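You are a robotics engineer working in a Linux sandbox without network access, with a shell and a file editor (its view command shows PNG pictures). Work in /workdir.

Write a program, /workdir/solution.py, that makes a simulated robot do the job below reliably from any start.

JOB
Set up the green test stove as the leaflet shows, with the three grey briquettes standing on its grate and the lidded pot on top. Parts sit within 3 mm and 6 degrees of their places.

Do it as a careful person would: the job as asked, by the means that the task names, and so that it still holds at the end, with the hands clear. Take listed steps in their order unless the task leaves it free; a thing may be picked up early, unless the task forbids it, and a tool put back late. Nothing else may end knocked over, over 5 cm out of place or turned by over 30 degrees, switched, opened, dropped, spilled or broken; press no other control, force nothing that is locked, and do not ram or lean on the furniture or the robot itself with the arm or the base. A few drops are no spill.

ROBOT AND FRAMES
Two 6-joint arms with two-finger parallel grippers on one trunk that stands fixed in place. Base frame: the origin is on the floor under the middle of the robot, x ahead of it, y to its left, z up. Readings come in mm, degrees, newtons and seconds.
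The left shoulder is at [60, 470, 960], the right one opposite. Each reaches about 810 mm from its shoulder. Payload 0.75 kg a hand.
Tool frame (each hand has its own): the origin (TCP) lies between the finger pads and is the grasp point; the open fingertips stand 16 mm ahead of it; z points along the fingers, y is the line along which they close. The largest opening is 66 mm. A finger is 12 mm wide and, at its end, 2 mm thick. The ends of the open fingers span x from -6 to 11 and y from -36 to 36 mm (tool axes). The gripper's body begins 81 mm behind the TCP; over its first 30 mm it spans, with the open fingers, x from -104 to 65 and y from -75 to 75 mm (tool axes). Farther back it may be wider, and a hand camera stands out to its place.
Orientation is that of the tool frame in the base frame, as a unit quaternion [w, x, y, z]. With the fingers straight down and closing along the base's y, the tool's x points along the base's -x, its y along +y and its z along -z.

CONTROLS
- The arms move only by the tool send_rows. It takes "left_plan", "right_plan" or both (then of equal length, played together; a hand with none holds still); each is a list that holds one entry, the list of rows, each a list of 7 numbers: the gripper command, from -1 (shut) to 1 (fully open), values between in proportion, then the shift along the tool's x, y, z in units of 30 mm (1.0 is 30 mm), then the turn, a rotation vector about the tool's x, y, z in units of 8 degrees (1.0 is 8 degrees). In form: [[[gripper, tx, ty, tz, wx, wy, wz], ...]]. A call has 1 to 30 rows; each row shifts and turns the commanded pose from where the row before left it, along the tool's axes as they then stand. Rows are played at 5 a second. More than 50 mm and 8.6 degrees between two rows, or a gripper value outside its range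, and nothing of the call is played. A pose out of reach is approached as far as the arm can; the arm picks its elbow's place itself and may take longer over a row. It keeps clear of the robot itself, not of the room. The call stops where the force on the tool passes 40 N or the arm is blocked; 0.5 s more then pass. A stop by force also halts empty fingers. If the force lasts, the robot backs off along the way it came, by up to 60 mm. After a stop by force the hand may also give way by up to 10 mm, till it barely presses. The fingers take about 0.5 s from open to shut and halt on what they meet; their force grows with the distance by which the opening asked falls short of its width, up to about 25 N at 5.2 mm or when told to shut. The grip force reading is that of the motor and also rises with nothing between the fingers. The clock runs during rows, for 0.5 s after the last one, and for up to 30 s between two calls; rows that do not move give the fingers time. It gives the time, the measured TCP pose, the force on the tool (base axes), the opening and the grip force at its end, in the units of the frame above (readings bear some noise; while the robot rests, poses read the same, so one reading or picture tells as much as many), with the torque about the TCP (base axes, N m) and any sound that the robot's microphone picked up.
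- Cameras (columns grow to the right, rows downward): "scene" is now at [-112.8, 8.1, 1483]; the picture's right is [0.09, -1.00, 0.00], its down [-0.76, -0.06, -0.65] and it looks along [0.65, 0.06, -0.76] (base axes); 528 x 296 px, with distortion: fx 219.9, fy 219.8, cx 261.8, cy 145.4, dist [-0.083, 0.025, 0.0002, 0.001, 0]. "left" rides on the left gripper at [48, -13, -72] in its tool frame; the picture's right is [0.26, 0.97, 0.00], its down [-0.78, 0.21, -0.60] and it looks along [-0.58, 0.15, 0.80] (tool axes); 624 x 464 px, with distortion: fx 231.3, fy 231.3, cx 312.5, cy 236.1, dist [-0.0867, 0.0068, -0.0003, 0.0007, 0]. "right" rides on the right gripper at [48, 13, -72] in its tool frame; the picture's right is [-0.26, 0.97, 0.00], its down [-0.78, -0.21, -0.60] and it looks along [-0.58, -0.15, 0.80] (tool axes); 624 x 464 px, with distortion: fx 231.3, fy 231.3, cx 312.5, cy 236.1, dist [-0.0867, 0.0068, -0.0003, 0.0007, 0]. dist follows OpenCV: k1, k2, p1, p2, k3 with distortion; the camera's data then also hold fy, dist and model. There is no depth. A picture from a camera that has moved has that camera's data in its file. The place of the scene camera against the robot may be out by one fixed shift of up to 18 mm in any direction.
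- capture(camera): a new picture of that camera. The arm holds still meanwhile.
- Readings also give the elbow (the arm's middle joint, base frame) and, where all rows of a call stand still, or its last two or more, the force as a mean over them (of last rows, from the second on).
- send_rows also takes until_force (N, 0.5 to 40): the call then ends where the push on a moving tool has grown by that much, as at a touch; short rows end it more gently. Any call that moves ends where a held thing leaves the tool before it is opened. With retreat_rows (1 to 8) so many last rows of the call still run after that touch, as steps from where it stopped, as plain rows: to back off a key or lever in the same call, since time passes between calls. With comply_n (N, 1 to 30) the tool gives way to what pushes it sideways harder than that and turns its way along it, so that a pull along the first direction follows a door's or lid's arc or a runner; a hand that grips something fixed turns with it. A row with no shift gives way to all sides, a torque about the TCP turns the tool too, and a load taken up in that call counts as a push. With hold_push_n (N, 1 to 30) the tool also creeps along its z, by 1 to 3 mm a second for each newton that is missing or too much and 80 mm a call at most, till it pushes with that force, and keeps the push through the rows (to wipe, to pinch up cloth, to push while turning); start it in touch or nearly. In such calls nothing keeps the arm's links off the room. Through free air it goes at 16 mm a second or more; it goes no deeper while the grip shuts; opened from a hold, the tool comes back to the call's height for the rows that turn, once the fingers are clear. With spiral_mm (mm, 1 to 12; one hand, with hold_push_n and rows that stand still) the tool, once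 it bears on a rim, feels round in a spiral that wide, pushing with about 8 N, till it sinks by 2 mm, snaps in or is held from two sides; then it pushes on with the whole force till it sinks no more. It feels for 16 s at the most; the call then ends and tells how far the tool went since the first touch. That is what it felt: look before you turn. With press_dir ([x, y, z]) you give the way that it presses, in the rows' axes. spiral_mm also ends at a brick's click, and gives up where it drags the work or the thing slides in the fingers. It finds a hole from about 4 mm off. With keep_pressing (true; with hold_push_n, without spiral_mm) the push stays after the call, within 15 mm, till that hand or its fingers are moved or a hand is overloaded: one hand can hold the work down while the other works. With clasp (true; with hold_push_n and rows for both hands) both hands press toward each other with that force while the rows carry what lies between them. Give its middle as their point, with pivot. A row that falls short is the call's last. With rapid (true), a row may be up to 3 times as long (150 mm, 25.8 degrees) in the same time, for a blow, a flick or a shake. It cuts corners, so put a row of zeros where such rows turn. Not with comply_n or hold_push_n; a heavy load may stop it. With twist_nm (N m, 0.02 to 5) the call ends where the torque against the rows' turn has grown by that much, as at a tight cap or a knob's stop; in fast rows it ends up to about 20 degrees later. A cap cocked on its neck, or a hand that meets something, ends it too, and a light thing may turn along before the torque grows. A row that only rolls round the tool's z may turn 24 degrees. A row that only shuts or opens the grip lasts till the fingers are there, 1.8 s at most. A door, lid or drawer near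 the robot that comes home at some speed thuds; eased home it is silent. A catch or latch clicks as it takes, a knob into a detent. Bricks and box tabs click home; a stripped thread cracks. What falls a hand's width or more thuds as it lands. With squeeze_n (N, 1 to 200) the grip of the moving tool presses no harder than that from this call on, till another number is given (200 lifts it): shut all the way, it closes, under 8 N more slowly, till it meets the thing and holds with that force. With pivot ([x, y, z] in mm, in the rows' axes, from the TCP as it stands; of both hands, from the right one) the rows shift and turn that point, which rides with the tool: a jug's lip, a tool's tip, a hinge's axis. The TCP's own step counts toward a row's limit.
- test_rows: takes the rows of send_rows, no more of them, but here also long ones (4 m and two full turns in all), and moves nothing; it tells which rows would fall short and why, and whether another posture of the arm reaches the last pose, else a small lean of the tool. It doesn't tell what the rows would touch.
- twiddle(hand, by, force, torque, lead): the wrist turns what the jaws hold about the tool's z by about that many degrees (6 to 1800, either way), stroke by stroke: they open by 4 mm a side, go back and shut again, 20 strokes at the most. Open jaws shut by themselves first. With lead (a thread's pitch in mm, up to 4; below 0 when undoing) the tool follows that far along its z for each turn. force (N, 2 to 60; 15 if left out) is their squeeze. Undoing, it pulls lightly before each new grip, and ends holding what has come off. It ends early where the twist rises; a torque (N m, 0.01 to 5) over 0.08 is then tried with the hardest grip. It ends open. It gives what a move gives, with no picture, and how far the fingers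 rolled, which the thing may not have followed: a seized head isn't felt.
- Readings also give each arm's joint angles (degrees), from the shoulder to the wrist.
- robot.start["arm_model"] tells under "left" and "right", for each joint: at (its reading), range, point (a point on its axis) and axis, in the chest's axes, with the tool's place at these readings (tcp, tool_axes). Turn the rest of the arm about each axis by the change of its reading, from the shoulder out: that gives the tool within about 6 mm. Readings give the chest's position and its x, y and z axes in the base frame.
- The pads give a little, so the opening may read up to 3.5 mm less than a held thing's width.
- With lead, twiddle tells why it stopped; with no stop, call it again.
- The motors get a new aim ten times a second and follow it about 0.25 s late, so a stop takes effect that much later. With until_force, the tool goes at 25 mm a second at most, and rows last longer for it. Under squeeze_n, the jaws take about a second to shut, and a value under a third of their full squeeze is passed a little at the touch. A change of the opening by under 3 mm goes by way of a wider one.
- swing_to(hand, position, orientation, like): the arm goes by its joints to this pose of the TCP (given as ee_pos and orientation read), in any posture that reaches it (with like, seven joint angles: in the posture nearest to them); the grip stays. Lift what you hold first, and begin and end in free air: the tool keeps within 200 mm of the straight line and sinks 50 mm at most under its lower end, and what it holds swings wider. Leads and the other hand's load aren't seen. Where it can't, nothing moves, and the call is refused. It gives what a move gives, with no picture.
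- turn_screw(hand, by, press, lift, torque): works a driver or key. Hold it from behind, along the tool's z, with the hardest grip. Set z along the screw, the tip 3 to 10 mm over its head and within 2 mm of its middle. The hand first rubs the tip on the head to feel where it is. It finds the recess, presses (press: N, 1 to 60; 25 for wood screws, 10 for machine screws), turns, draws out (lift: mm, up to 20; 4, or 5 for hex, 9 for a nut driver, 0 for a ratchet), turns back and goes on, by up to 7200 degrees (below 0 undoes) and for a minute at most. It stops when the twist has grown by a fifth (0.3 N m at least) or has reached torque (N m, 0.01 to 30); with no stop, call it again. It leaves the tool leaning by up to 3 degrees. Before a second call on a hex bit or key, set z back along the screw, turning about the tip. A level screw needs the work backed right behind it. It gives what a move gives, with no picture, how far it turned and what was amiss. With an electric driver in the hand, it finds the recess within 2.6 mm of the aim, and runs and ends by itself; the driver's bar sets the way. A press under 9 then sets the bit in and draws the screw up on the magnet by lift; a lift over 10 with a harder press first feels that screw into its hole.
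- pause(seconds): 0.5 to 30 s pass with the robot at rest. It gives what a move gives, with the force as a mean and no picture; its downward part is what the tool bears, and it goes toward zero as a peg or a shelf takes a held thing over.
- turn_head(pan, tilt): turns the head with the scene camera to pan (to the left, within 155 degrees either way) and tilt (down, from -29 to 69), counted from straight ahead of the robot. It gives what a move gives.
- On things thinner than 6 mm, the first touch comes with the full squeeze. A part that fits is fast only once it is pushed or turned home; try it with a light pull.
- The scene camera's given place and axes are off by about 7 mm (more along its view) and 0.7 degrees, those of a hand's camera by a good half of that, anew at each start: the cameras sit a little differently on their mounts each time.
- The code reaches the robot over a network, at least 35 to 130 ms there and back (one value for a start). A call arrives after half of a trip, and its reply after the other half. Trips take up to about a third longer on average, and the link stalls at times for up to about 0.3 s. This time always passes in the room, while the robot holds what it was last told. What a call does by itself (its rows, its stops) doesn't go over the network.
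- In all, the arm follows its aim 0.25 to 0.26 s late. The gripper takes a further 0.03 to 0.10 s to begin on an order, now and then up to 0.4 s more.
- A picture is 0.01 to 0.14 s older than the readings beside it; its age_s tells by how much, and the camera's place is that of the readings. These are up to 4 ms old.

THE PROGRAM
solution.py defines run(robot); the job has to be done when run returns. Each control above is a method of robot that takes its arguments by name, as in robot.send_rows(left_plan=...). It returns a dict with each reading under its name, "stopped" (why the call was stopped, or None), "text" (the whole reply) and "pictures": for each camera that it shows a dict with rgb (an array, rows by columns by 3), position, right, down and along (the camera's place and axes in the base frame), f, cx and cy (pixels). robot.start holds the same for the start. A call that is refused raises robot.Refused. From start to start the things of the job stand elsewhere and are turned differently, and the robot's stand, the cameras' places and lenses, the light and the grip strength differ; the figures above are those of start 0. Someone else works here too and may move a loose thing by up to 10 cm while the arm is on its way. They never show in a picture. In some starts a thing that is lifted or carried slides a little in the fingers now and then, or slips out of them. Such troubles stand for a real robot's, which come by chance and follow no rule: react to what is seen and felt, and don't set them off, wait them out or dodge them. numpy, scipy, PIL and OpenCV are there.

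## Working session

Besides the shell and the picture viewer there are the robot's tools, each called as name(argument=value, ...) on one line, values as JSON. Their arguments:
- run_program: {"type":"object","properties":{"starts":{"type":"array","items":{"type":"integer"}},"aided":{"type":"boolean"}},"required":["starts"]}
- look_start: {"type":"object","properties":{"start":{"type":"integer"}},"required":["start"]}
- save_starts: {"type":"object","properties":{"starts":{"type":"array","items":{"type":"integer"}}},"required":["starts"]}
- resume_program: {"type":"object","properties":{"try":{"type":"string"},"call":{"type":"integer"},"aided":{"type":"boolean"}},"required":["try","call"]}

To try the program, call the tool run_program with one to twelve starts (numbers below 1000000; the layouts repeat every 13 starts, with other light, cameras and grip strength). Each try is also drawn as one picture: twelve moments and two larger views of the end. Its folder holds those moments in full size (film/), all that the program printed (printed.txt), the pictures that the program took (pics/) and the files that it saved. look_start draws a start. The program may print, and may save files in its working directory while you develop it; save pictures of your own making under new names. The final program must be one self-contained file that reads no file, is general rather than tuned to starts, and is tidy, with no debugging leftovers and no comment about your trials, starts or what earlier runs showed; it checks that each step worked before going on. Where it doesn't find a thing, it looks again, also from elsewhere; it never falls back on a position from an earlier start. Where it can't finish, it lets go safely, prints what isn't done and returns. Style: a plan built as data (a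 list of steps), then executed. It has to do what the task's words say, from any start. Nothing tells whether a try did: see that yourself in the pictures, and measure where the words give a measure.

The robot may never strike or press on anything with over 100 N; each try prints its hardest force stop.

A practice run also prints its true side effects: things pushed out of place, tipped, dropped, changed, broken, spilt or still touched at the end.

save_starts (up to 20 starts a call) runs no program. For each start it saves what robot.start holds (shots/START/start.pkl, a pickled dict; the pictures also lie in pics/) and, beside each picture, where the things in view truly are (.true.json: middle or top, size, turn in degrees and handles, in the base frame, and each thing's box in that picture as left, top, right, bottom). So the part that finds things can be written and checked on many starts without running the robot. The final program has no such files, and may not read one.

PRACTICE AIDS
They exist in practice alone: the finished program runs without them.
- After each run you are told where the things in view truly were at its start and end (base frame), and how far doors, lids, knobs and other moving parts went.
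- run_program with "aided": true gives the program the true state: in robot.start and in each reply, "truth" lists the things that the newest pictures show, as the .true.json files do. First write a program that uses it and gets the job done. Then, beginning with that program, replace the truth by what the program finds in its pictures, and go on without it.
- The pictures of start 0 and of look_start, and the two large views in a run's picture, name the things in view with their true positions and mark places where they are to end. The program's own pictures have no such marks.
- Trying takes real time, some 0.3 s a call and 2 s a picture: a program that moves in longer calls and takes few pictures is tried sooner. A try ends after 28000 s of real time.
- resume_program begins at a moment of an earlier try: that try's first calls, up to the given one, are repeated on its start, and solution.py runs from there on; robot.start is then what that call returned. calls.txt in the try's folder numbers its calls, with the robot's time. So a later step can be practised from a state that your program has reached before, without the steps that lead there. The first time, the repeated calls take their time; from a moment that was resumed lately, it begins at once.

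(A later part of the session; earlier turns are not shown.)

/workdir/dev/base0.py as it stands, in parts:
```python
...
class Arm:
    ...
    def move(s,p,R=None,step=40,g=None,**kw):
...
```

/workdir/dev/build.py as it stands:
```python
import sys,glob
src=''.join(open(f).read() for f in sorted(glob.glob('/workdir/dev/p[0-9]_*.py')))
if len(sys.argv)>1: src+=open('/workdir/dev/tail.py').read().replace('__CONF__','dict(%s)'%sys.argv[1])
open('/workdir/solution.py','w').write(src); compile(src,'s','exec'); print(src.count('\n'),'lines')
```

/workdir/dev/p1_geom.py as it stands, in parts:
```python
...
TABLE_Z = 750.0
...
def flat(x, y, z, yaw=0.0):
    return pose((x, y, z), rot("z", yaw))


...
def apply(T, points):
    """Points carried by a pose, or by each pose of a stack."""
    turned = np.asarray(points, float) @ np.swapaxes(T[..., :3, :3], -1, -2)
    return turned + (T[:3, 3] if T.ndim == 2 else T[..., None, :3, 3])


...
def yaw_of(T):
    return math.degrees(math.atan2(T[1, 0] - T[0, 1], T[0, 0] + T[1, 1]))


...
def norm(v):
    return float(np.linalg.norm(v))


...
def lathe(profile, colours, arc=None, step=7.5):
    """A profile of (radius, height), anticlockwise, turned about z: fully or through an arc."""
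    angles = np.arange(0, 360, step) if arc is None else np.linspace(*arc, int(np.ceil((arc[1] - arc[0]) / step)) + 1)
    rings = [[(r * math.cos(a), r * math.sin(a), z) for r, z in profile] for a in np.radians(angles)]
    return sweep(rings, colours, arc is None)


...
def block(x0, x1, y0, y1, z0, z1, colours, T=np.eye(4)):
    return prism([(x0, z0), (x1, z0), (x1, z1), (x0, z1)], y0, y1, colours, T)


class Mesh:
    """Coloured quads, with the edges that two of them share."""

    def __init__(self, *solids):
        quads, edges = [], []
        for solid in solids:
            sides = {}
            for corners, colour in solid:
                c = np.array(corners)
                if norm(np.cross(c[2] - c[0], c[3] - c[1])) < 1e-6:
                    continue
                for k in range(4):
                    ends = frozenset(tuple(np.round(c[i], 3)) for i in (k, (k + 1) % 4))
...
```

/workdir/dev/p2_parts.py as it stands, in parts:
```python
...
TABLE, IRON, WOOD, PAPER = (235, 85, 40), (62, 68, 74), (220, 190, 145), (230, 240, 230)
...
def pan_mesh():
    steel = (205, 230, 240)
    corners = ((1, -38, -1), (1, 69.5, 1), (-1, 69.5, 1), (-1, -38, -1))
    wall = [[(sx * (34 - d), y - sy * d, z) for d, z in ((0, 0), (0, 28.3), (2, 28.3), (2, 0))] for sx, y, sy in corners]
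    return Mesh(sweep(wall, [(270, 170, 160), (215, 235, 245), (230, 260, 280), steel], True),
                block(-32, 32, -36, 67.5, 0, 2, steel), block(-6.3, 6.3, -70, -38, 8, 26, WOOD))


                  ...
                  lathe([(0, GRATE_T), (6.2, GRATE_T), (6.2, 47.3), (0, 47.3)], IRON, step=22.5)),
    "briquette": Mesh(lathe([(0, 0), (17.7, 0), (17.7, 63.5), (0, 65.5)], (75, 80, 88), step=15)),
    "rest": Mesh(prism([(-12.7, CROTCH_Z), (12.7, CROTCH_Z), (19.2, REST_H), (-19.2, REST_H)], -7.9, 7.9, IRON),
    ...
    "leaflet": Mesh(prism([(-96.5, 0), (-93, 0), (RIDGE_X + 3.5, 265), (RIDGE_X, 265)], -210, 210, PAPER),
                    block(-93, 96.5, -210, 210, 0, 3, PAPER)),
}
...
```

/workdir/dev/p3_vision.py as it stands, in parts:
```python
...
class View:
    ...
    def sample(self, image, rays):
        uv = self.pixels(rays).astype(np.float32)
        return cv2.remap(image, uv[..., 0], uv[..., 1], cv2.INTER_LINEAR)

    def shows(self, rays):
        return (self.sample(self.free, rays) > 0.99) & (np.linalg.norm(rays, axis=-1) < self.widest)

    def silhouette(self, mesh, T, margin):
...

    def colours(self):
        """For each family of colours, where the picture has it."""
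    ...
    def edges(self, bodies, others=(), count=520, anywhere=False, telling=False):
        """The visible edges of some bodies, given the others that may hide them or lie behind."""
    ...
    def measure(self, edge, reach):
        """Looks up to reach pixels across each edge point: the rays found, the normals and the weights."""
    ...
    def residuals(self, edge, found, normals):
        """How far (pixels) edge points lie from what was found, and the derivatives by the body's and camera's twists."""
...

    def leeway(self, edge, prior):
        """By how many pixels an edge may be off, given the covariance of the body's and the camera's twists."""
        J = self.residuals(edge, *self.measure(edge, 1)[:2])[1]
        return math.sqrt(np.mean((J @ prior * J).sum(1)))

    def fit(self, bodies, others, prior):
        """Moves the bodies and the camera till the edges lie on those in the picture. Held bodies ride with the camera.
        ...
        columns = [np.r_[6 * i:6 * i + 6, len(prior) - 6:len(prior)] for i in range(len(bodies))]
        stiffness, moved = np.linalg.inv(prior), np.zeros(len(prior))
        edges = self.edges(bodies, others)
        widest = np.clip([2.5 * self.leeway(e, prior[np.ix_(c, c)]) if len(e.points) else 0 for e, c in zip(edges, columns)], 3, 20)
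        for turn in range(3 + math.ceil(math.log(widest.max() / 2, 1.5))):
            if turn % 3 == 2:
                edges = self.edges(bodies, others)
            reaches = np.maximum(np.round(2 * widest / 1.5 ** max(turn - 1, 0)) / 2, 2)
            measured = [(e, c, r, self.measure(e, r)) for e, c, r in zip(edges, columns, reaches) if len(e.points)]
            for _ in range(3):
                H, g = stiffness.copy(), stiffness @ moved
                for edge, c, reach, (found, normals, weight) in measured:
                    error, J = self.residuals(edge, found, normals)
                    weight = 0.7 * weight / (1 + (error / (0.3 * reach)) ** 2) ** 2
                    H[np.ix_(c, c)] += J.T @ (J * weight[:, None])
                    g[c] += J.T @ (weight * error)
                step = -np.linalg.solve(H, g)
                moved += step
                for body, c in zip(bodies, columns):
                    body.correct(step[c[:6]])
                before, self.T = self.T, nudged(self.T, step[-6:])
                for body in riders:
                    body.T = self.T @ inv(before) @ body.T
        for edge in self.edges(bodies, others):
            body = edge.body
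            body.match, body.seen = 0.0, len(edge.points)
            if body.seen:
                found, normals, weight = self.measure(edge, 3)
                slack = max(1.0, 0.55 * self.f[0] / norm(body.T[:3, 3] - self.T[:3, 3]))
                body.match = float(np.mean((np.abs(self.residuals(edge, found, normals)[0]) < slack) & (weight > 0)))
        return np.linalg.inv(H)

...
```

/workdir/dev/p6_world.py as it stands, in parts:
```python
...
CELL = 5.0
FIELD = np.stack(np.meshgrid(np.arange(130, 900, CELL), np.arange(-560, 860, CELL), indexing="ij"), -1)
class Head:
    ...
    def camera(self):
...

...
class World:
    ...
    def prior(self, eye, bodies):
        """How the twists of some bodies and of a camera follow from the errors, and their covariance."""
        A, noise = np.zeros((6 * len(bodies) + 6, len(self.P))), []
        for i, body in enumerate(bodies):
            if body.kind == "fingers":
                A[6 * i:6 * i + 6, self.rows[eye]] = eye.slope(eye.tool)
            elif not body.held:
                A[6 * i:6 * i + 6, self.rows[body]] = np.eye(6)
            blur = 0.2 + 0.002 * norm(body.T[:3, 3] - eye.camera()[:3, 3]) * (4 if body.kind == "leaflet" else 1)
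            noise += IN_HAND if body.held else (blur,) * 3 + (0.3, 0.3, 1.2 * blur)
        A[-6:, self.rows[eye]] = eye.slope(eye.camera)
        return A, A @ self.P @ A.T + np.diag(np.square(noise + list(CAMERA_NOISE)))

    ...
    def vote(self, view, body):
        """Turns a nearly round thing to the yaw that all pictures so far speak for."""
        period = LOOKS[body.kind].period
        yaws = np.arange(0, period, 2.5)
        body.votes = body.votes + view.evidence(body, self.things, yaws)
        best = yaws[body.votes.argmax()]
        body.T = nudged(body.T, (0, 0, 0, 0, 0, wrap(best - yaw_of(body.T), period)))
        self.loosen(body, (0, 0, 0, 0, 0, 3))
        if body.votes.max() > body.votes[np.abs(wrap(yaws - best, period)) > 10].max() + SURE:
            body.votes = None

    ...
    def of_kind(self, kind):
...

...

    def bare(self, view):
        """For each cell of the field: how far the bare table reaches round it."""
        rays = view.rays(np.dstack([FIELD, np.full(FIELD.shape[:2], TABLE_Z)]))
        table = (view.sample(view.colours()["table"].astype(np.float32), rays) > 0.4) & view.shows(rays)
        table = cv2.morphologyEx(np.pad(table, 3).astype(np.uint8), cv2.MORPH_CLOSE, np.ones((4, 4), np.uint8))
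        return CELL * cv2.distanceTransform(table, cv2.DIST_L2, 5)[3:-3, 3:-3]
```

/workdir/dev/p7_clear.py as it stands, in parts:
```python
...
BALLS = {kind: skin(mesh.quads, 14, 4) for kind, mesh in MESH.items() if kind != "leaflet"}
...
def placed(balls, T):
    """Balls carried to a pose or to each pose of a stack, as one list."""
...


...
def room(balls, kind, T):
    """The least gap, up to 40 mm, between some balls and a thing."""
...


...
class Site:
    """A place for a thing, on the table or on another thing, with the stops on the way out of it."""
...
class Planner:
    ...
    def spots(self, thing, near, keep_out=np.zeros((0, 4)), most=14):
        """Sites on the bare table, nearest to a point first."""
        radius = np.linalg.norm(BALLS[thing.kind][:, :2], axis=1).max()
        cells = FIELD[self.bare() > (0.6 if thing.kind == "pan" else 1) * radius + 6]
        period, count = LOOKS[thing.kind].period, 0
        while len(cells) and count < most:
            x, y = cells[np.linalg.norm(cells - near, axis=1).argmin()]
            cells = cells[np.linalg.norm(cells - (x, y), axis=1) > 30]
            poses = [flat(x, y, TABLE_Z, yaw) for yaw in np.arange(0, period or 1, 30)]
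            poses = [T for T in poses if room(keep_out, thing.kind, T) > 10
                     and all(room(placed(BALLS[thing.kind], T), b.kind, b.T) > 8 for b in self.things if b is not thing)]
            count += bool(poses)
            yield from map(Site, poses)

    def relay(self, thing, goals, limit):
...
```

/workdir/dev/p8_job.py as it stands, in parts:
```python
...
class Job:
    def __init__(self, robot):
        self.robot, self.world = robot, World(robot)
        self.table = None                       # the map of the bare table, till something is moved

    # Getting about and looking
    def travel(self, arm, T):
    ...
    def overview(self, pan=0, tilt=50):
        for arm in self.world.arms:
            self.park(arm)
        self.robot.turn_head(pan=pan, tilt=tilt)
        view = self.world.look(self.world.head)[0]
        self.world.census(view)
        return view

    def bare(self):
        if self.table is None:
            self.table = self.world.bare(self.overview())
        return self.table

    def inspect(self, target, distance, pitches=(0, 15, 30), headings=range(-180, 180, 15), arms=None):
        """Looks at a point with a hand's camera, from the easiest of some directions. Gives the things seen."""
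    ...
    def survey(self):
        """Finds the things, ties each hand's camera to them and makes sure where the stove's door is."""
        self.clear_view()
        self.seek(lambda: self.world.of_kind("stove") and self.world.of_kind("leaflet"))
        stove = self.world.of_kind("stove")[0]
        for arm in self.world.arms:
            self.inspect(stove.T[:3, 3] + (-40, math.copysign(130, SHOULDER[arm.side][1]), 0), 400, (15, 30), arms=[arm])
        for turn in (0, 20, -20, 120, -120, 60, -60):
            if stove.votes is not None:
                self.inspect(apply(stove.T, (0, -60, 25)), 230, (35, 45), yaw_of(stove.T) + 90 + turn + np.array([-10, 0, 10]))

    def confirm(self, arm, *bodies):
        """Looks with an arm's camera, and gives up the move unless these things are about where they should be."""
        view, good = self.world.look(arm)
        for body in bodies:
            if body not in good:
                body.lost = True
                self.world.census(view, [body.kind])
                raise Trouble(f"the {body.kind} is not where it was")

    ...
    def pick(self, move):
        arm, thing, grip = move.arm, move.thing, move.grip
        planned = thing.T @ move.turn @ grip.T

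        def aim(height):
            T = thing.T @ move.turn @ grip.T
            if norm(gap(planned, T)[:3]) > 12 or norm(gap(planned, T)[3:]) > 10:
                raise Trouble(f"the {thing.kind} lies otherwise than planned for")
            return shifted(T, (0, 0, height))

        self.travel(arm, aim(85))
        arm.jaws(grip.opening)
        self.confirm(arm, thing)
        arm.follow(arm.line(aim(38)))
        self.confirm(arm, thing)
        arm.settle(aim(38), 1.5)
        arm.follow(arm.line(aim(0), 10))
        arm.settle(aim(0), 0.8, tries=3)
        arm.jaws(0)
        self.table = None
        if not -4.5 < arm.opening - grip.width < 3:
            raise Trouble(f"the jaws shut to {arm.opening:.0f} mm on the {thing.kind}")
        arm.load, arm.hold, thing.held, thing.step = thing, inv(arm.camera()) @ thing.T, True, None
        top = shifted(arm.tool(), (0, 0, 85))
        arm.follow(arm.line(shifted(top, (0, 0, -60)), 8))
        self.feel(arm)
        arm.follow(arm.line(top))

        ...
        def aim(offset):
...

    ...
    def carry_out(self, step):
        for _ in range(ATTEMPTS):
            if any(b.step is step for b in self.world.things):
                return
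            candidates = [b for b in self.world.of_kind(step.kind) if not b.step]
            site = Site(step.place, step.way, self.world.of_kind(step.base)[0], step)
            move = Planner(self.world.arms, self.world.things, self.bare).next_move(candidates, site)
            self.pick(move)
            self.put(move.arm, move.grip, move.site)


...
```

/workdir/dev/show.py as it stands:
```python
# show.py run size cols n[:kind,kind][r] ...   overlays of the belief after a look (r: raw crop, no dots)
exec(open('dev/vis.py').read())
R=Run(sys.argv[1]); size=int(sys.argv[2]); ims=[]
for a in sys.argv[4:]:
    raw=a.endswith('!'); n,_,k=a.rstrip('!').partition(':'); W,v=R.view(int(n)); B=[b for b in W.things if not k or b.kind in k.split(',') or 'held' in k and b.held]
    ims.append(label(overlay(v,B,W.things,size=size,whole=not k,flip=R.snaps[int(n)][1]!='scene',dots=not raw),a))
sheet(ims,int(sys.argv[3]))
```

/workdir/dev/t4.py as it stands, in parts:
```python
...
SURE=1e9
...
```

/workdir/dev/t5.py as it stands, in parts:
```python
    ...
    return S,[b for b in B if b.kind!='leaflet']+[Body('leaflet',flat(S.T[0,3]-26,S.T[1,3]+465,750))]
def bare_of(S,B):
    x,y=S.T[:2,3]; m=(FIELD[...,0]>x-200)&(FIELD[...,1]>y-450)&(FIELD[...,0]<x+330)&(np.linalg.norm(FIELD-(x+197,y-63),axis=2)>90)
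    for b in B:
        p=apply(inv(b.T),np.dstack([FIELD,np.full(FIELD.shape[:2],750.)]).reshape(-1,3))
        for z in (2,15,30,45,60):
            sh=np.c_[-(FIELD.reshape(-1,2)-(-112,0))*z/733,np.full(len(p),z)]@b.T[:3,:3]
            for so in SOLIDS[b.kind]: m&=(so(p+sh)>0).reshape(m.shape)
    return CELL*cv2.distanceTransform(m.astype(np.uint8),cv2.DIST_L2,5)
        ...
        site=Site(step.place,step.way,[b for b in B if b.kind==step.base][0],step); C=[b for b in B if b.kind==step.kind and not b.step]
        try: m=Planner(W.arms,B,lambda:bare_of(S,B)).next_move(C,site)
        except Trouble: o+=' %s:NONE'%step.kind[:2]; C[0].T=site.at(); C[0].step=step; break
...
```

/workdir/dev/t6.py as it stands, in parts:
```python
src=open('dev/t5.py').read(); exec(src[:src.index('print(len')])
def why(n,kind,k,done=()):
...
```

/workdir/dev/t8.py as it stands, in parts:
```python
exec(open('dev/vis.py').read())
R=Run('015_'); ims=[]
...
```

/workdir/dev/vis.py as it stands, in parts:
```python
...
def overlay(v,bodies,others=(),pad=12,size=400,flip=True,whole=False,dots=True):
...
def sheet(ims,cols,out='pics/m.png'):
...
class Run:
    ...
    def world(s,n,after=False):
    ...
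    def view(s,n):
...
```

View /workdir/pics/m.png

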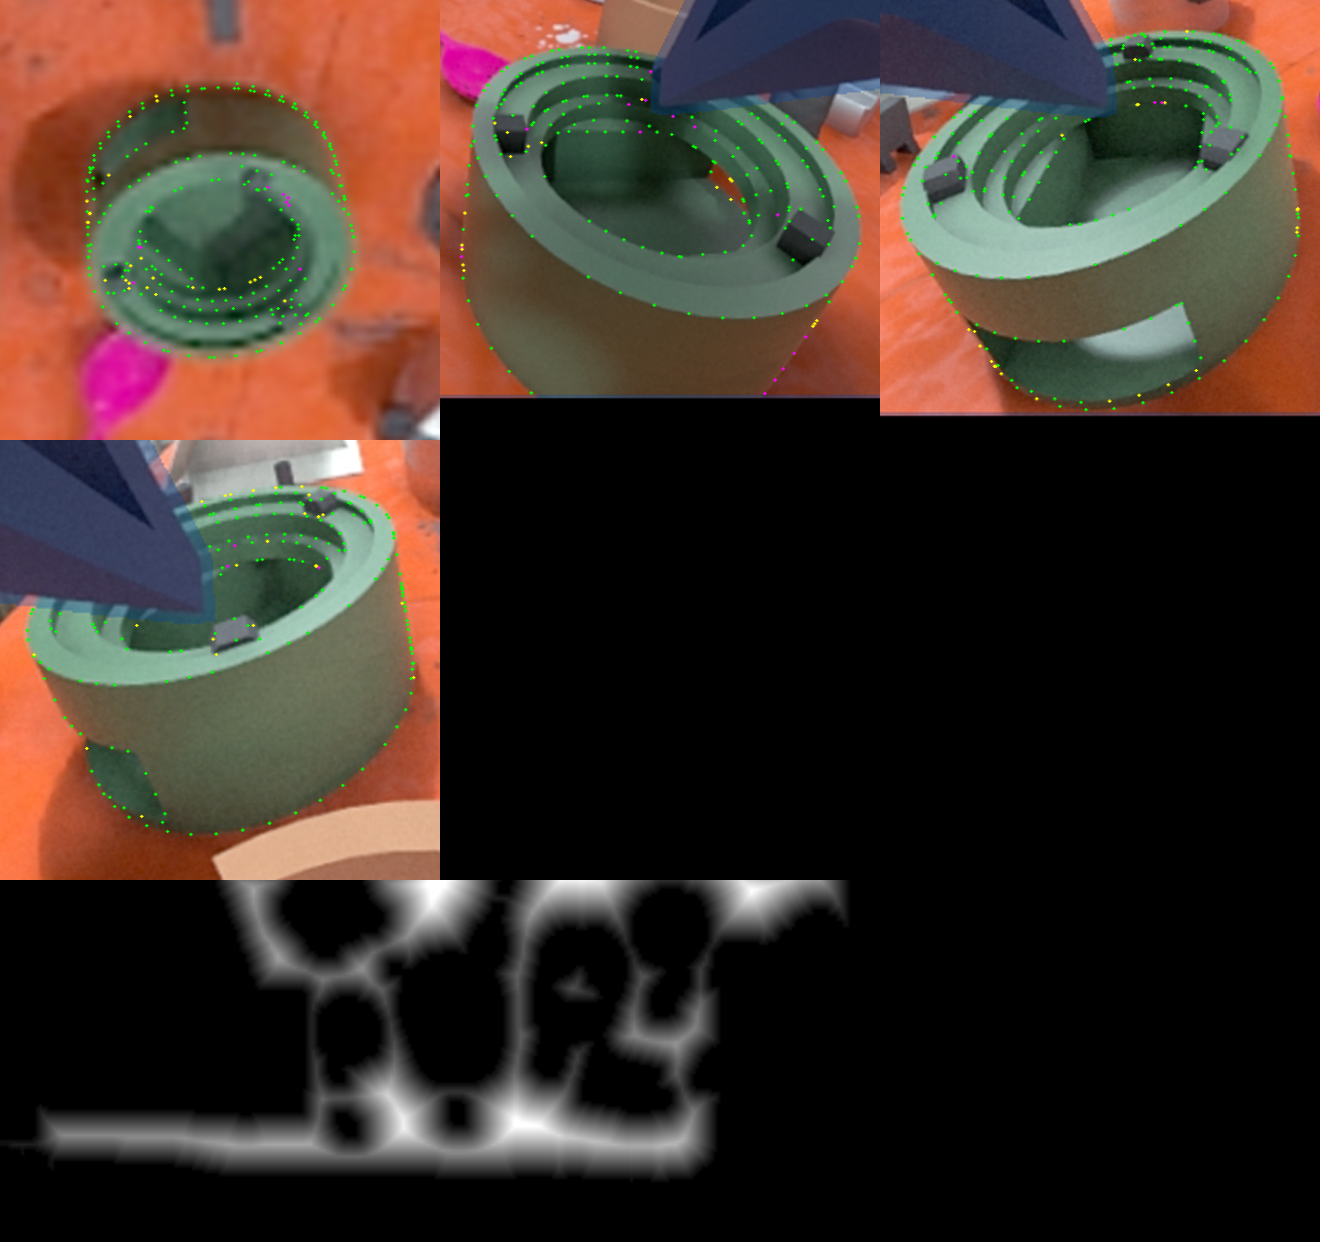

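```bash
cd /workdir; python3 - <<'E'
s=open('dev/p6_world.py').read()
a=s.index('    def bare(self')
s=s[:a]+'''    def bare(self, view):
        """For each cell of the field: how far the table reaches round it with nothing on it but known parts."""
        table = view.colours()["table"]
        for body in self.things:
            if body.kind != "leaflet":
                table |= view.silhouette(body.mesh, body.T, 2)
        rays = view.rays(np.dstack([FIELD, np.full(FIELD.shape[:2], TABLE_Z)]))
        table = (view.sample(table.astype(np.float32), rays) > 0.4) & view.shows(rays)
        table = cv2.morphologyEx(np.pad(table, 6).astype(np.uint8), cv2.MORPH_CLOSE, np.ones((4, 4), np.uint8))
        table &= np.roll(table, 6, 0)           # the table's front face has the colour of its top
        return CELL * cv2.distanceTransform(table, cv2.DIST_L2, 5)[6:-6, 6:-6]
'''
open('dev/p6_world.py','w').write(s)
s=open('dev/p7_clear.py').read()
s=s.replace("FIELD[self.bare() >","FIELD[self.bare >")
s=s.replace('''            cells = cells[np.linalg.norm(cells - (x, y), axis=1) > 30]
            poses = [flat(x, y, TABLE_Z, yaw) for yaw in np.arange(0, period or 1, 30)]
            poses = [T for T in poses if room(keep_out, thing.kind, T) > 10
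                     and all(room(placed(BALLS[thing.kind], T), b.kind, b.T) > 8 for b in self.things if b is not thing)]
            count += bool(poses)
''','''            poses = [flat(x, y, TABLE_Z, yaw) for yaw in np.arange(0, period or 1, 30)]
            poses = [T for T in poses if all(room(placed(BALLS[thing.kind], T), b.kind, b.T) > 8 for b in self.things if b is not thing)
                     and room(keep_out, thing.kind, T) > 10]
            cells = cells[np.linalg.norm(cells - (x, y), axis=1) > (30 if poses else 12)]
            count += bool(poses)
''')
open('dev/p7_clear.py','w').write(s)
s=open('dev/p8_job.py').read()
s=s.replace('''        self.table = None                       # the map of the bare table, till something is moved
''','''        self.bare = 0.0                         # the map of the table's top
''')
s=s.replace('''        return view

    def bare(self):
        if self.table is None:
            self.table = self.world.bare(self.overview())
        return self.table
''','''        self.bare = np.maximum(self.bare, self.world.bare(view))
''').replace("        self.table = None\n","")
open('dev/p8_job.py','w').write(s)
s=open('dev/t5.py').read()
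a=s.index("    for b in B:\n        p=apply"); b=s.index("    return CELL")
s=s[:a]+s[b:]; s=s.replace("lambda:bare_of(S,B)","bare_of(S,B)")
open('dev/t5.py','w').write(s)
E
(OMP_NUM_THREADS=1 python3 dev/t4.py 0 > /tmp/a.txt 2>&1 & OMP_NUM_THREADS=1 python3 dev/t4.py 1 > /tmp/b.txt 2>&1; wait); cat /tmp/a.txt /tmp/b.txt;  OMP_NUM_THREADS=1 python3 dev/t5.py | sed 's/ gr:.*ri:/ .. /; s/ re:.*po:/ po:/'
```

```text
start4 1 [] stove 7 34 71 71 71 67 143 | ring 0 0 9 24 35 47 82 | pot 13 13 16 55 55 55 55 21s
start13 1 [] stove 6 31 60 90 141 | ring 2 2 -12 -18 24 | pot 8 8 30 30 30 19s
start15 0 ['leaflet', 'rest'] stove 8 40 61 95 156 | ring 1 -3 2 -3 31 | pot 8 34 84 84 84 21s
start20 1 [] stove 6 39 56 85 136 | ring -2 -2 -2 -0 28 | pot 9 9 35 35 35 21s
start22 1 [] stove 3 26 53 95 161 | ring 0 0 0 -0 37 | pot 8 8 39 39 39 25s
start25 1 [] stove -2 37 60 107 167 | ring -2 -2 -10 -3 35 | pot 13 27 48 48 48 24s
start6 1 [] stove 5 29 63 82 82 82 140 | ring 1 1 4 10 7 34 66 | pot 10 10 25 83 83 83 83 20s
start14 1 [] stove 4 40 72 107 162 | ring -0 3 -2 -0 37 | pot 6 29 51 51 51 19s
start18 1 [] stove 4 29 60 101 159 | ring 1 1 -18 -15 41 | pot 7 41 85 85 85 20s
start21 1 ['briquette'] stove 5 35 71 100 152 | ring 0 0 -3 -7 36 | pot 6 6 33 33 33 21s
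start23 1 [] stove 1 26 44 84 148 | ring -2 -2 -2 -2 54 | pot 10 10 26 26 26 22s
0  br:R0/0>(345,-105) pa:R0/7>(305,0) pa:R20/2 .. L0/1 po:L40/5 li:R50/4 8s
1  br:R0/0>(275,40) pa:R20/3 .. L0/1 po:L20/1 li:R50/3 5s
2  po:L20/2 li:R50/3 4s
3  po:L0/1 li:R40/2 6s
4  pa:R20/3 .. R30/7 po:NONE li:R50/3 5s
5  pa:R10/8>(305,0) pa:R20/2 .. L0/1 po:L0/2 li:R50/3 3s
6  pa:R5/8>(255,0) pa:R20/2 .. L0/2 po:L0/0 li:R50/4 3s
7  br:R0/0>(280,35) pa:R20/3 .. L0/1 po:L30/3 li:R50/3 4s
8  br:R0/0>(365,-95) po:L25/4e li:R40/9>(370,0) li:L10/0 7s
9  po:L25/4e li:R50/3 6s
10  pa:R10/8>(305,0) pa:R20/2 .. L0/1 po:L30/4 li:R50/3 3s
11  pa:R20/3 .. R10/2 po:L25/4e li:R30/1 3s
12  pa:R20/5 .. L0/2 po:NONE li:R60/5 4s
```

```bash
cd /workdir; python3 - <<'E'
s=open('dev/p6_world.py').read()
s=s.replace("body.votes = body.votes + view","body.votes = 0.7 * body.votes + view")
open('dev/p6_world.py','w').write(s)
s=open('dev/p8_job.py').read()
a=s.index("        for turn in (0, 20, -20"); b=s.index("    def confirm")
s=s[:a]+'''
    def orient(self, body):
        """Looks at a nearly round thing from near by, from one side after another, till its yaw is sure."""
        for side in (0, -45, 45, -90, 90):
            if body.votes is not None:
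                self.inspect(apply(body.T, (0, 0, 50)), 210, (20, 35), side + np.arange(-45, 46, 15) * (not side))

'''+s[b:]
s=s.replace('''            site = Site(step.place''','''            for body in candidates + self.world.of_kind(step.base):
                self.orient(body)
            site = Site(step.place''').replace(" and makes sure where the stove's door is","")
s=s.replace("side + np.arange(-45, 46, 15) * (not side))","range(-60, 61, 15) if side is None else [side])").replace("for side in (0, -45, 45, -90, 90):","for side in (None, 0, -45, 45, -90, 90):")
open('dev/p8_job.py','w').write(s)
E
python3 dev/build.py "moves=1"
```

```text
1494 lines
```

run_program(starts=[11], aided=true)

```text
start 11: the program ran to its end; ended at 83 s after 30 calls; force stops 0; side effects: st pan is still touched; picture: runs/016_start11/film.png
truly, at the start (base frame, mm): silver ash pan middle [303.0, -267.0, 764.0], turned 4.0 degrees; black grate middle [391.0, 222.0, 774.0], turned -90.0 degrees; grey test briquette middle [458.0, -261.0, 783.0], turned 104.0 degrees; grey test briquette middle [470.0, -340.0, 783.0], turned -136.0 degrees; grey test briquette middle [387.0, -332.0, 783.0], turned 173.0 degrees; clay fire ring middle [423.0, -149.0, 787.0], turned -90.0 degrees; black pot rest middle [287.0, 217.0, 770.0], turned 18.0 degrees; black pot rest middle [258.0, 142.0, 770.0], turned -92.0 degrees; black pot rest middle [246.0, 76.0, 770.0], turned -82.0 degrees; silver test pot middle [660.0, 148.0, 780.0], turned -6.0 degrees; silver pot lid middle [595.0, -146.0, 768.0], turned -99.0 degrees; green stove body middle [400.0, 50.0, 785.0], turned -45.0 degrees; pink serving spoon middle [597.0, -12.0, 757.0], turned 166.0 degrees
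truly, at the end (base frame, mm): silver ash pan middle [290.0, -61.0, 849.0], turned -45.0 degrees; black grate middle [391.0, 222.0, 774.0], turned -90.0 degrees; grey test briquette middle [458.0, -261.0, 783.0], turned 104.0 degrees; grey test briquette middle [470.0, -340.0, 783.0], turned -136.0 degrees; grey test briquette middle [387.0, -332.0, 783.0], turned 173.0 degrees; clay fire ring middle [423.0, -149.0, 787.0], turned -90.0 degrees; black pot rest middle [287.0, 217.0, 770.0], turned 18.0 degrees; black pot rest middle [258.0, 142.0, 770.0], turned -92.0 degrees; black pot rest middle [246.0, 76.0, 770.0], turned -82.0 degrees; silver test pot middle [660.0, 148.0, 780.0], turned -6.0 degrees; silver pot lid middle [595.0, -146.0, 768.0], turned -99.0 degrees; green stove body middle [400.0, 50.0, 785.0], turned -45.0 degrees; stove leaflet middle [370.0, 514.0, 883.0], turned -89.0 degrees; pink serving spoon middle [597.0, -12.0, 757.0], turned 166.0 degrees
CRASH odies)
    ~~~~~~~~~~~~^^^^^^^^^^^^^^^^^^^^^^^^
  File "solution.py", line 1316, in confirm
    raise Trouble(f"the {body.kind} is not where it was")
<run_path>.Trouble: the stove is not where it was
```

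```bash
cd /workdir; cat runs/016_start11/diag.txt | cut -c1-170 | head -90
```

```text
   3   10   moved 39 miss [ 1.6 -0.4 -0.8 -0.2  0.1 -0.1] F [3.9, -0.4, 4.6]
   5   18   moved 27 miss [ 1.5 -1.  -1.1  0.1  0.1  0.2] F [4.8, -3.4, 7.3]
   7   19   look scene 
   7   19   found st(404,60,-40) le(380,527,0) ri(427,-140,42) pa(306,-255,4) li(600,-134,-0) po(672,162,175) gr(396,235,-0) br(459,-248,-0) br(392,-322,0) br(475,-328,-0
   8   34   moved 23 miss [ 0.4 -1.1 -1.5  0.  -0.1 -0.4] F [4.8, -2.4, 0.7]
   9   34   look left st80 le93 gr89 re93 re82 re98
  10   42   moved 23 miss [-1.3  1.3  1.   0.2  0.1  0.4] F [-2.0, 1.0, -7.5]
  11   49   moved 26 miss [-0.3  0.6 -0.9  0.1  0.   0.3] F [3.9, 3.4, 4.0]
  12   49   sure stove -45
  12   49   look right st88 ri90 pa75 li100 br74 br42! br52
  12   49 STEP slide the ash pan into the door
  12   49 PICK pan [ 307.3 -258.6  749.9] right pitch 20 w 13 cost 3.8 to goal
  13   57   moved 17 miss [ 0.1 -0.5 -0.8  0.   0.1 -0.3] F [4.0, 1.5, 0.4]
  15   59   jaws 30 -> 30.0
  16   59   look right st84 ri87 pa66 li83 br44! br43! br28! re64
  17   62   moved 4 miss [ 0.3  0.3  0.1  0.2 -0.3  0.3] F [5.6, 1.9, 1.7]
  18   62   look right st85 ri76 pa71 li38! br44! br40! re76
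  19   64   moved 1 miss [ 0.2 -0.6 -0.5 -0.1 -0.  -0. ] F [0.4, 3.1, -2.2]
  20   66   moved 6 miss [-0.9 -0.8 -0.  -0.2  0.1 -0.2] F [2.3, 0.2, -0.4]
  21   68   moved 1 miss [-0.7 -0.6  0.1  0.  -0.1 -0.1] F [-5.3, -0.6, -1.0]
  22   69   moved 1 miss [-0.1  0.   0.4  0.1 -0.2  0.2] F [-3.8, -0.3, -0.4]
  24   71   jaws 0 -> 13.3
  25   73   moved 5 miss [ 1.3  0.8 -0.6 -0.2  0.3 -0.1] F [-0.9, 0.5, -6.6]
  26   73   look right st72 ri95 PA76 li80 br42! br49 | slid [-0.3  0.2 -0.1 -0.6 -0.6 -0.9] tilt 0.7 true 0
  27   76   moved 5 miss [ 0.4 -0.4 -1.3 -0.   0.5 -0.2] F [2.1, 1.4, -6.2]
  29   83   moved 29 miss [-1.6 -0.7  0.4  0.1 -0.1 -0. ] F [1.1, 5.3, 0.2]
  30   83   look right ri91 PA85 br58 br29! re84 | slid [-1.1 -0.2  0.9  0.2 -0.5 -1.1] tilt 0.8 true 1 off [   0.9 -131.    80.2]
  30   83 TROUBLE the stove is not where it was
Traceback (most recent call last):
  File "solution.py", line 1488, in run
    _run(r)
    ~~~~^^^
  File "solution.py", line 1399, in run
    job.carry_out(step)
    ~~~~~~~~~~~~~^^^^^^
  File "solution.py", line 1438, in g
    r = f(self, *a, **k)
  File "solution.py", line 1392, in carry_out
    self.put(move.arm, move.grip, move.site)
    ~~~~~~~~^^^^^^^^^^^^^^^^^^^^^^^^^^^^^^^^
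  File "solution.py", line 1438, in g
    r = f(self, *a, **k)
  File "solution.py", line 1363, in put
    self.feel(arm, *bases)
    ~~~~~~~~~^^^^^^^^^^^^^
  File "solution.py", line 1349, in feel
    self.confirm(arm, arm.load, *bodies)
    ~~~~~~~~~~~~^^^^^^^^^^^^^^^^^^^^^^^^
  File "solution.py", line 1316, in confirm
    raise Trouble(f"the {body.kind} is not where it was")
<run_path>.Trouble: the stove is not where it was

  30   83 END 126 s real, 19 s cpu
```

```bash
cd /workdir; python3 dev/show.py 016_ 440 3 30 26:held 16:briquette 16:briquette! 18:pan 12:briquette && echo ok
```

```text
ok
```

View /workdir/pics/m.png

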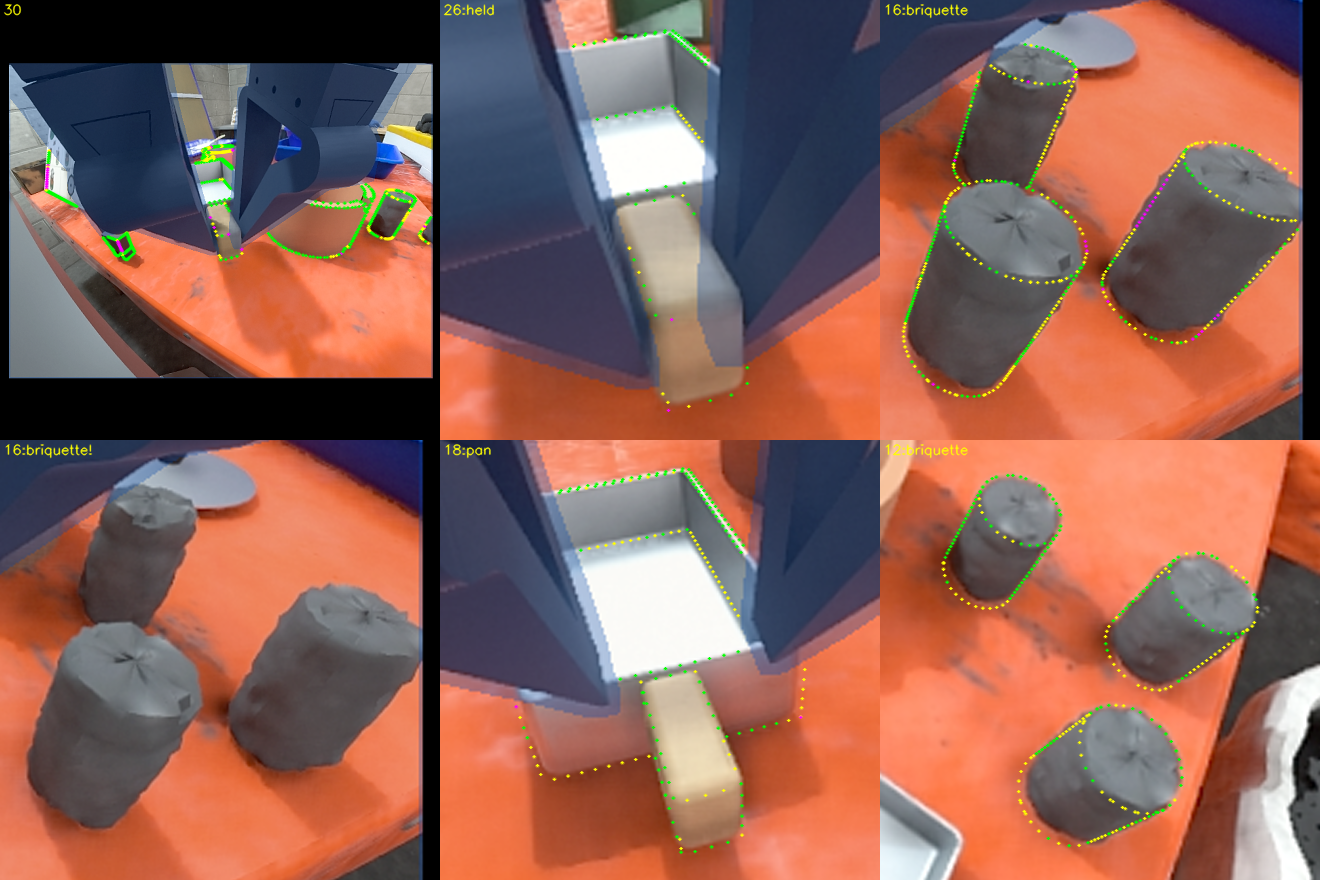

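```bash
cd /workdir; cat > dev/t9.py <<'E'
exec(open('dev/vis.py').read())
from scipy.optimize import minimize
V=[]
for r,ns in (('016_',(12,16,18,26)),('015_',(14,23))):
    R=Run(r)
    for n in ns:
        W,v=R.view(n); V+=[(W,v,b,b.T.copy()) for b in W.of_kind('briquette') if len(v.edges([b],W.things)[0].points)>50]
def mesh(p): return Mesh(lathe([(0,0),(p[1],0),(p[0],p[2]),(p[0],p[3]),(p[4],p[5]),(0,66)],(75,80,88),step=15))
def cost(p,show=False):
    m=mesh(p); tot=0; ims=[]
    for W,v,b,T in V:
        b.mesh=m; b.T=T.copy(); C=v.T; v.fit([b],W.things,np.diag(np.square([2,2,.2,.1,.1,.01]+[.01]*6))); v.T=C
        e=v.edges([b],W.things)[0]; f,n,w=v.measure(e,4); err=v.residuals(e,f,n)[0]*norm(b.T[:3,3]-C[:3,3])/v.f[0]
        tot+=np.mean(np.where(w>0,np.minimum(np.abs(err),2.5),1.5))
        if show: ims.append(overlay(v,[b],W.things,size=220))
    if show: sheet(ims[:12],6)
    return tot/len(V)
p0=np.array([17,14,3,60,15,64]); print(len(V),cost([17.7,17.6,1,60,17.6,63.5]),cost(p0))
r=minimize(cost,p0,method='Nelder-Mead',options=dict(maxfev=130,initial_simplex=np.r_[[p0],p0+np.diag([.6,1.5,2,-2,1.2,-1.5])])); print(r.x,r.fun); cost(r.x,True)
E
OMP_NUM_THREADS=1 python3 dev/t9.py
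```

```text
13 1.2836389018197023 1.3627512220015547
[17.86  9.86  7.94 59.38 16.47 64.54] 0.9588023890063072
```

View /workdir/pics/m.png

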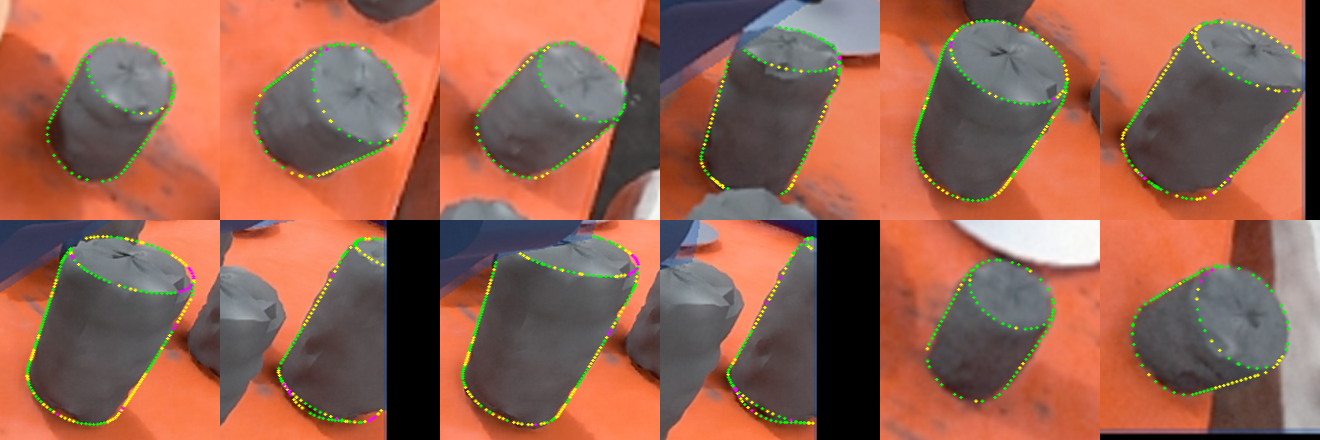

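```bash
cd /workdir; python3 - <<'E'
s=open('dev/p2_parts.py').read()
s=s.replace("lathe([(0, 0), (17.7, 0), (17.7, 63.5), (0, 65.5)], (75, 80, 88), step=15))","lathe([(0, 0), (12, 0), (17.7, 6.5), (17.7, 60), (16.4, 64.4), (0, 66)], (75, 80, 88), step=15), rough=1.5)")
s=s.replace("block(-6.3, 6.3, -70, -38, 8, 26, WOOD))","block(-6.3, 6.3, -70, -38, 8, 26, WOOD), rough=0.8)")
s=s.replace("block(-93, 96.5, -210, 210, 0, 3, PAPER))","block(-93, 96.5, -210, 210, 0, 3, PAPER), rough=2.0)")
open('dev/p2_parts.py','w').write(s)
s=open('dev/p1_geom.py').read()
s=s.replace('''    """Coloured quads, with the edges that two of them share."""

    def __init__(self, *solids):
        quads, edges = [], []''','''    """Coloured quads, with the edges that two of them share. The real thing may differ from it by rough mm."""

    def __init__(self, *solids, rough=0.5):
        self.rough, quads, edges = rough, [], []''')
open('dev/p1_geom.py','w').write(s)
s=open('dev/p3_vision.py').read()
s=s.replace('''    def leeway(self''','''    def slack(self, body):
        """Within how many pixels a body's edges can be expected to fit."""
        return max(1.0, body.mesh.rough * self.f[0] / norm(body.T[:3, 3] - self.T[:3, 3]))

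    def leeway(self''')
s=s.replace("/ 2, 2)\n            measured","/ 2, [round(2 * self.slack(b)) for b in bodies])\n            measured")
s=s.replace("weight = 0.7 * weight / (1 + (error / (0.3 * reach)) ** 2) ** 2","weight = 0.7 * weight / (1 + (error / (0.35 * reach)) ** 2) ** 2 / self.slack(edge.body) ** 2")
s=s.replace('''                found, normals, weight = self.measure(edge, 3)
                slack = max(1.0, 0.55 * self.f[0] / norm(body.T[:3, 3] - self.T[:3, 3]))
                body.match = float(np.mean((np.abs(self.residuals(edge, found, normals)[0]) < slack) & (weight > 0)))''','''                found, normals, weight = self.measure(edge, round(3 * self.slack(body)))
                body.match = float(np.mean((np.abs(self.residuals(edge, found, normals)[0]) < self.slack(body)) & (weight > 0)))''')
open('dev/p3_vision.py','w').write(s)
s=open('dev/p6_world.py').read()
s=s.replace('''blur = 0.2 + 0.002 * norm(body.T[:3, 3] - eye.camera()[:3, 3]) * (4 if body.kind == "leaflet" else 1)''','''blur = body.mesh.rough * (0.4 + 0.004 * norm(body.T[:3, 3] - eye.camera()[:3, 3]))''')
open('dev/p6_world.py','w').write(s)
s=open('dev/p8_job.py').read()
s=s.replace("            if body not in good:\n","            if body not in good and body.seen > 40:\n")
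s=s.replace('''        self.travel(arm, aim(85))
''','''        if move.site.step and thing.kind == "pan":
            self.inspect(apply(move.site.base.T, (0, -75, 20)), 190, (20, 30), [yaw_of(move.site.base.T) + 90], [arm])
        self.travel(arm, aim(85))
''')
open('dev/p8_job.py','w').write(s)
E
python3 dev/build.py "moves=1,resume=('016_start11',12)"
```

```text
1499 lines
```

resume_program(try="016_start11", call=12, aided=true)

```text
start 11: the program ran to its end; ended at 123 s after 52 calls; force stops 0; side effects: st pan is still touched; picture: runs/017_start11/film.png
truly, at the start (base frame, mm): silver ash pan middle [303.0, -267.0, 764.0], turned 4.0 degrees; black grate middle [391.0, 222.0, 774.0], turned -90.0 degrees; grey test briquette middle [458.0, -261.0, 783.0], turned 104.0 degrees; grey test briquette middle [470.0, -340.0, 783.0], turned -136.0 degrees; grey test briquette middle [387.0, -332.0, 783.0], turned 173.0 degrees; clay fire ring middle [423.0, -149.0, 787.0], turned -90.0 degrees; black pot rest middle [287.0, 217.0, 770.0], turned 18.0 degrees; black pot rest middle [258.0, 142.0, 770.0], turned -92.0 degrees; black pot rest middle [246.0, 76.0, 770.0], turned -82.0 degrees; silver test pot middle [660.0, 148.0, 780.0], turned -6.0 degrees; silver pot lid middle [595.0, -146.0, 768.0], turned -99.0 degrees; green stove body middle [400.0, 50.0, 785.0], turned -45.0 degrees; pink serving spoon middle [597.0, -12.0, 757.0], turned 166.0 degrees
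truly, at the end (base frame, mm): silver ash pan middle [354.0, -16.0, 771.0], turned -58.0 degrees; black grate middle [391.0, 222.0, 774.0], turned -90.0 degrees; grey test briquette middle [470.0, -340.0, 783.0], turned -136.0 degrees; grey test briquette middle [387.0, -332.0, 783.0], turned 173.0 degrees; clay fire ring middle [423.0, -149.0, 787.0], turned -90.0 degrees; black pot rest middle [287.0, 217.0, 770.0], turned 18.0 degrees; black pot rest middle [258.0, 142.0, 770.0], turned -92.0 degrees; black pot rest middle [246.0, 76.0, 770.0], turned -82.0 degrees; silver test pot middle [660.0, 148.0, 780.0], turned -6.0 degrees; silver pot lid middle [595.0, -146.0, 768.0], turned -99.0 degrees; green stove body middle [426.0, 72.0, 785.0], turned -27.0 degrees; pink serving spoon middle [597.0, -12.0, 757.0], turned 166.0 degrees; stove leaflet middle [370.0, 514.0, 883.0], turned -89.0 degrees
CRASH odies)
    ~~~~~~~~~~~~^^^^^^^^^^^^^^^^^^^^^^^^
  File "solution.py", line 1319, in confirm
    raise Trouble(f"the {body.kind} is not where it was")
<run_path>.Trouble: the stove is not where it was
```

```bash
cd /workdir; cat runs/017_*/diag.txt | grep -v 'moved 1 ' | cut -c1-170 | head -120
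```

```text
  12    0 STEP slide the ash pan into the door
  12    0 PICK pan [ 307.3 -258.6  749.9] right pitch 20 w 13 cost 3.8 to goal
  13   53   moved 13 miss [ 1.1  2.3  1.6  0.4 -0.2 -0.3] F [-1.9, -5.3, -2.4]
  14   53   sure ring 30
  14   53   look right st90 ri84 li95 po87 re98 re93
  15   60   moved 23 miss [-1.6 -0.7 -1.   0.   0.6  0. ] F [2.5, 3.6, -2.1]
  17   62   jaws 30 -> 30.0
  18   62   look right st87 ri97 pa67 li90 br77 br84 br58 re87
  19   64   moved 4 miss [-0.3  0.4  0.1  0.1 -0.2  0.5] F [5.6, 1.8, 1.7]
  20   64   look right st82 ri88 pa74 li43! br84 br67 re88
  22   68   moved 6 miss [-0.8 -0.5 -0.2  0.1 -0.1  0. ] F [6.2, 1.6, -1.4]
  26   73   jaws 0 -> 13.3
  27   75   moved 5 miss [ 1.4  1.5  0.3  0.1 -0.1  0. ] F [-1.0, 0.3, -5.5]
  28   75   look right st74 ri100 PA77 li82 br85 br60 | slid [-0.7 -0.2 -0.5 -0.1 -0.5 -0.8] tilt 0.7 true 0
  29   77   moved 5 miss [-0.2 -0.3 -0.5 -0.3  0.2 -0.2] F [-4.5, 0.0, -7.1]
  31   85   moved 29 miss [-0.6 -1.2 -1.2  0.1 -0.1 -0.1] F [-0.1, -3.4, -2.8]
  32   85   look right ri94 PA89 br68 br57 re83 | slid [-1.3 -0.4 -0.  -0.  -0.4 -0.8] tilt 0.2 true 0 off [   1.1 -130.5   78.5]
  33   87   moved 5 miss [-1.1 -0.1  0.1 -0.2 -0.1 -0. ] F [1.9, 7.4, -0.4]
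  34   87   look right st85 ri93 PA89 br64 | slid [-1.4 -0.4  0.   0.1 -0.5 -1. ] tilt 0.4 true 0 off [  -0.5 -130.2   40. ]
  39   94   moved 4 miss [-0.  -0.3  0.2  0.2  0.2 -0.4] F [2.9, 5.4, -4.1]
  40   94   look right st78 ri89 PA89 br67 | slid [-1.3 -0.6  0.2  0.1 -0.3 -0.8] tilt 0.2 true 0 off [   0.9 -130.1    3. ]
  47  103   moved 2 miss [ 2.5  0.7  1.6  0.  -0.1 -0.1] F [-3.6, -7.2, -1.2]
  48  103   look right st88 ri85 PA83 br57 re69 re86 re96 | slid [-1.3 -0.7  0.2 -0.1 -0.3 -0.9] tilt 0.2 true 0 off [   1.6 -109.5    4.8]
  55  112   moved 3 miss [-8.4 -4.7 -6.4 -1.2  1.2 -0.7] F [-13.1, -9.2, 0.2]
  56  112   look right st64 ri83 PA61 br47 re65 re96 re81 | slid [-3.5 -1.6 -2.7  0.7 -4.4 -0.6] tilt 2.5 true 2 off [ -0.9 -98.5  -1.5]
  57  114   moved 2 miss [-5.1 -3.3 -5.1 -0.7  1.  -0.8] F [-12.7, -11.7, -2.9]
  58  116   moved 2 miss [-2.8 -1.7 -3.9 -0.5  0.4 -0.7] F [-9.3, -7.7, -1.8]
  59  117   moved 2 miss [-2.7 -0.9 -3.2 -0.3  0.5 -0.5] F [-10.2, -10.9, -2.4]
  60  119   moved 2 miss [-1.1 -0.4 -2.3 -0.2  0.2 -0.5] F [-10.1, -12.3, -4.7]
  63  123   moved 5 miss [-0.4 -5.4 -1.9 -0.9  0.8 -1.1] F [-14.3, -20.0, -1.6]
  64  123   look right st11! ri84 PA48 po60 re74 re98 re74 | slid [-3.5 -1.8 -2.9 -0.2 -6.3  0.2] tilt 1.2 true 1 off [  5.2 -49.    0.4]
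  64  123 TROUBLE the stove is not where it was
Traceback (most recent call last):
  File "solution.py", line 1493, in run
    _run(r)
    ~~~~^^^
  File "solution.py", line 1404, in run
    job.carry_out(step)
    ~~~~~~~~~~~~~^^^^^^
  File "solution.py", line 1443, in g
    r = f(self, *a, **k)
  File "solution.py", line 1397, in carry_out
    self.put(move.arm, move.grip, move.site)
    ~~~~~~~~^^^^^^^^^^^^^^^^^^^^^^^^^^^^^^^^
  File "solution.py", line 1443, in g
    r = f(self, *a, **k)
  File "solution.py", line 1371, in put
    self.feel(arm, *bases)
    ~~~~~~~~~^^^^^^^^^^^^^
  File "solution.py", line 1354, in feel
    self.confirm(arm, arm.load, *bodies)
    ~~~~~~~~~~~~^^^^^^^^^^^^^^^^^^^^^^^^
  File "solution.py", line 1319, in confirm
    raise Trouble(f"the {body.kind} is not where it was")
<run_path>.Trouble: the stove is not where it was

  64  123 END 122 s real, 5 s cpu
```

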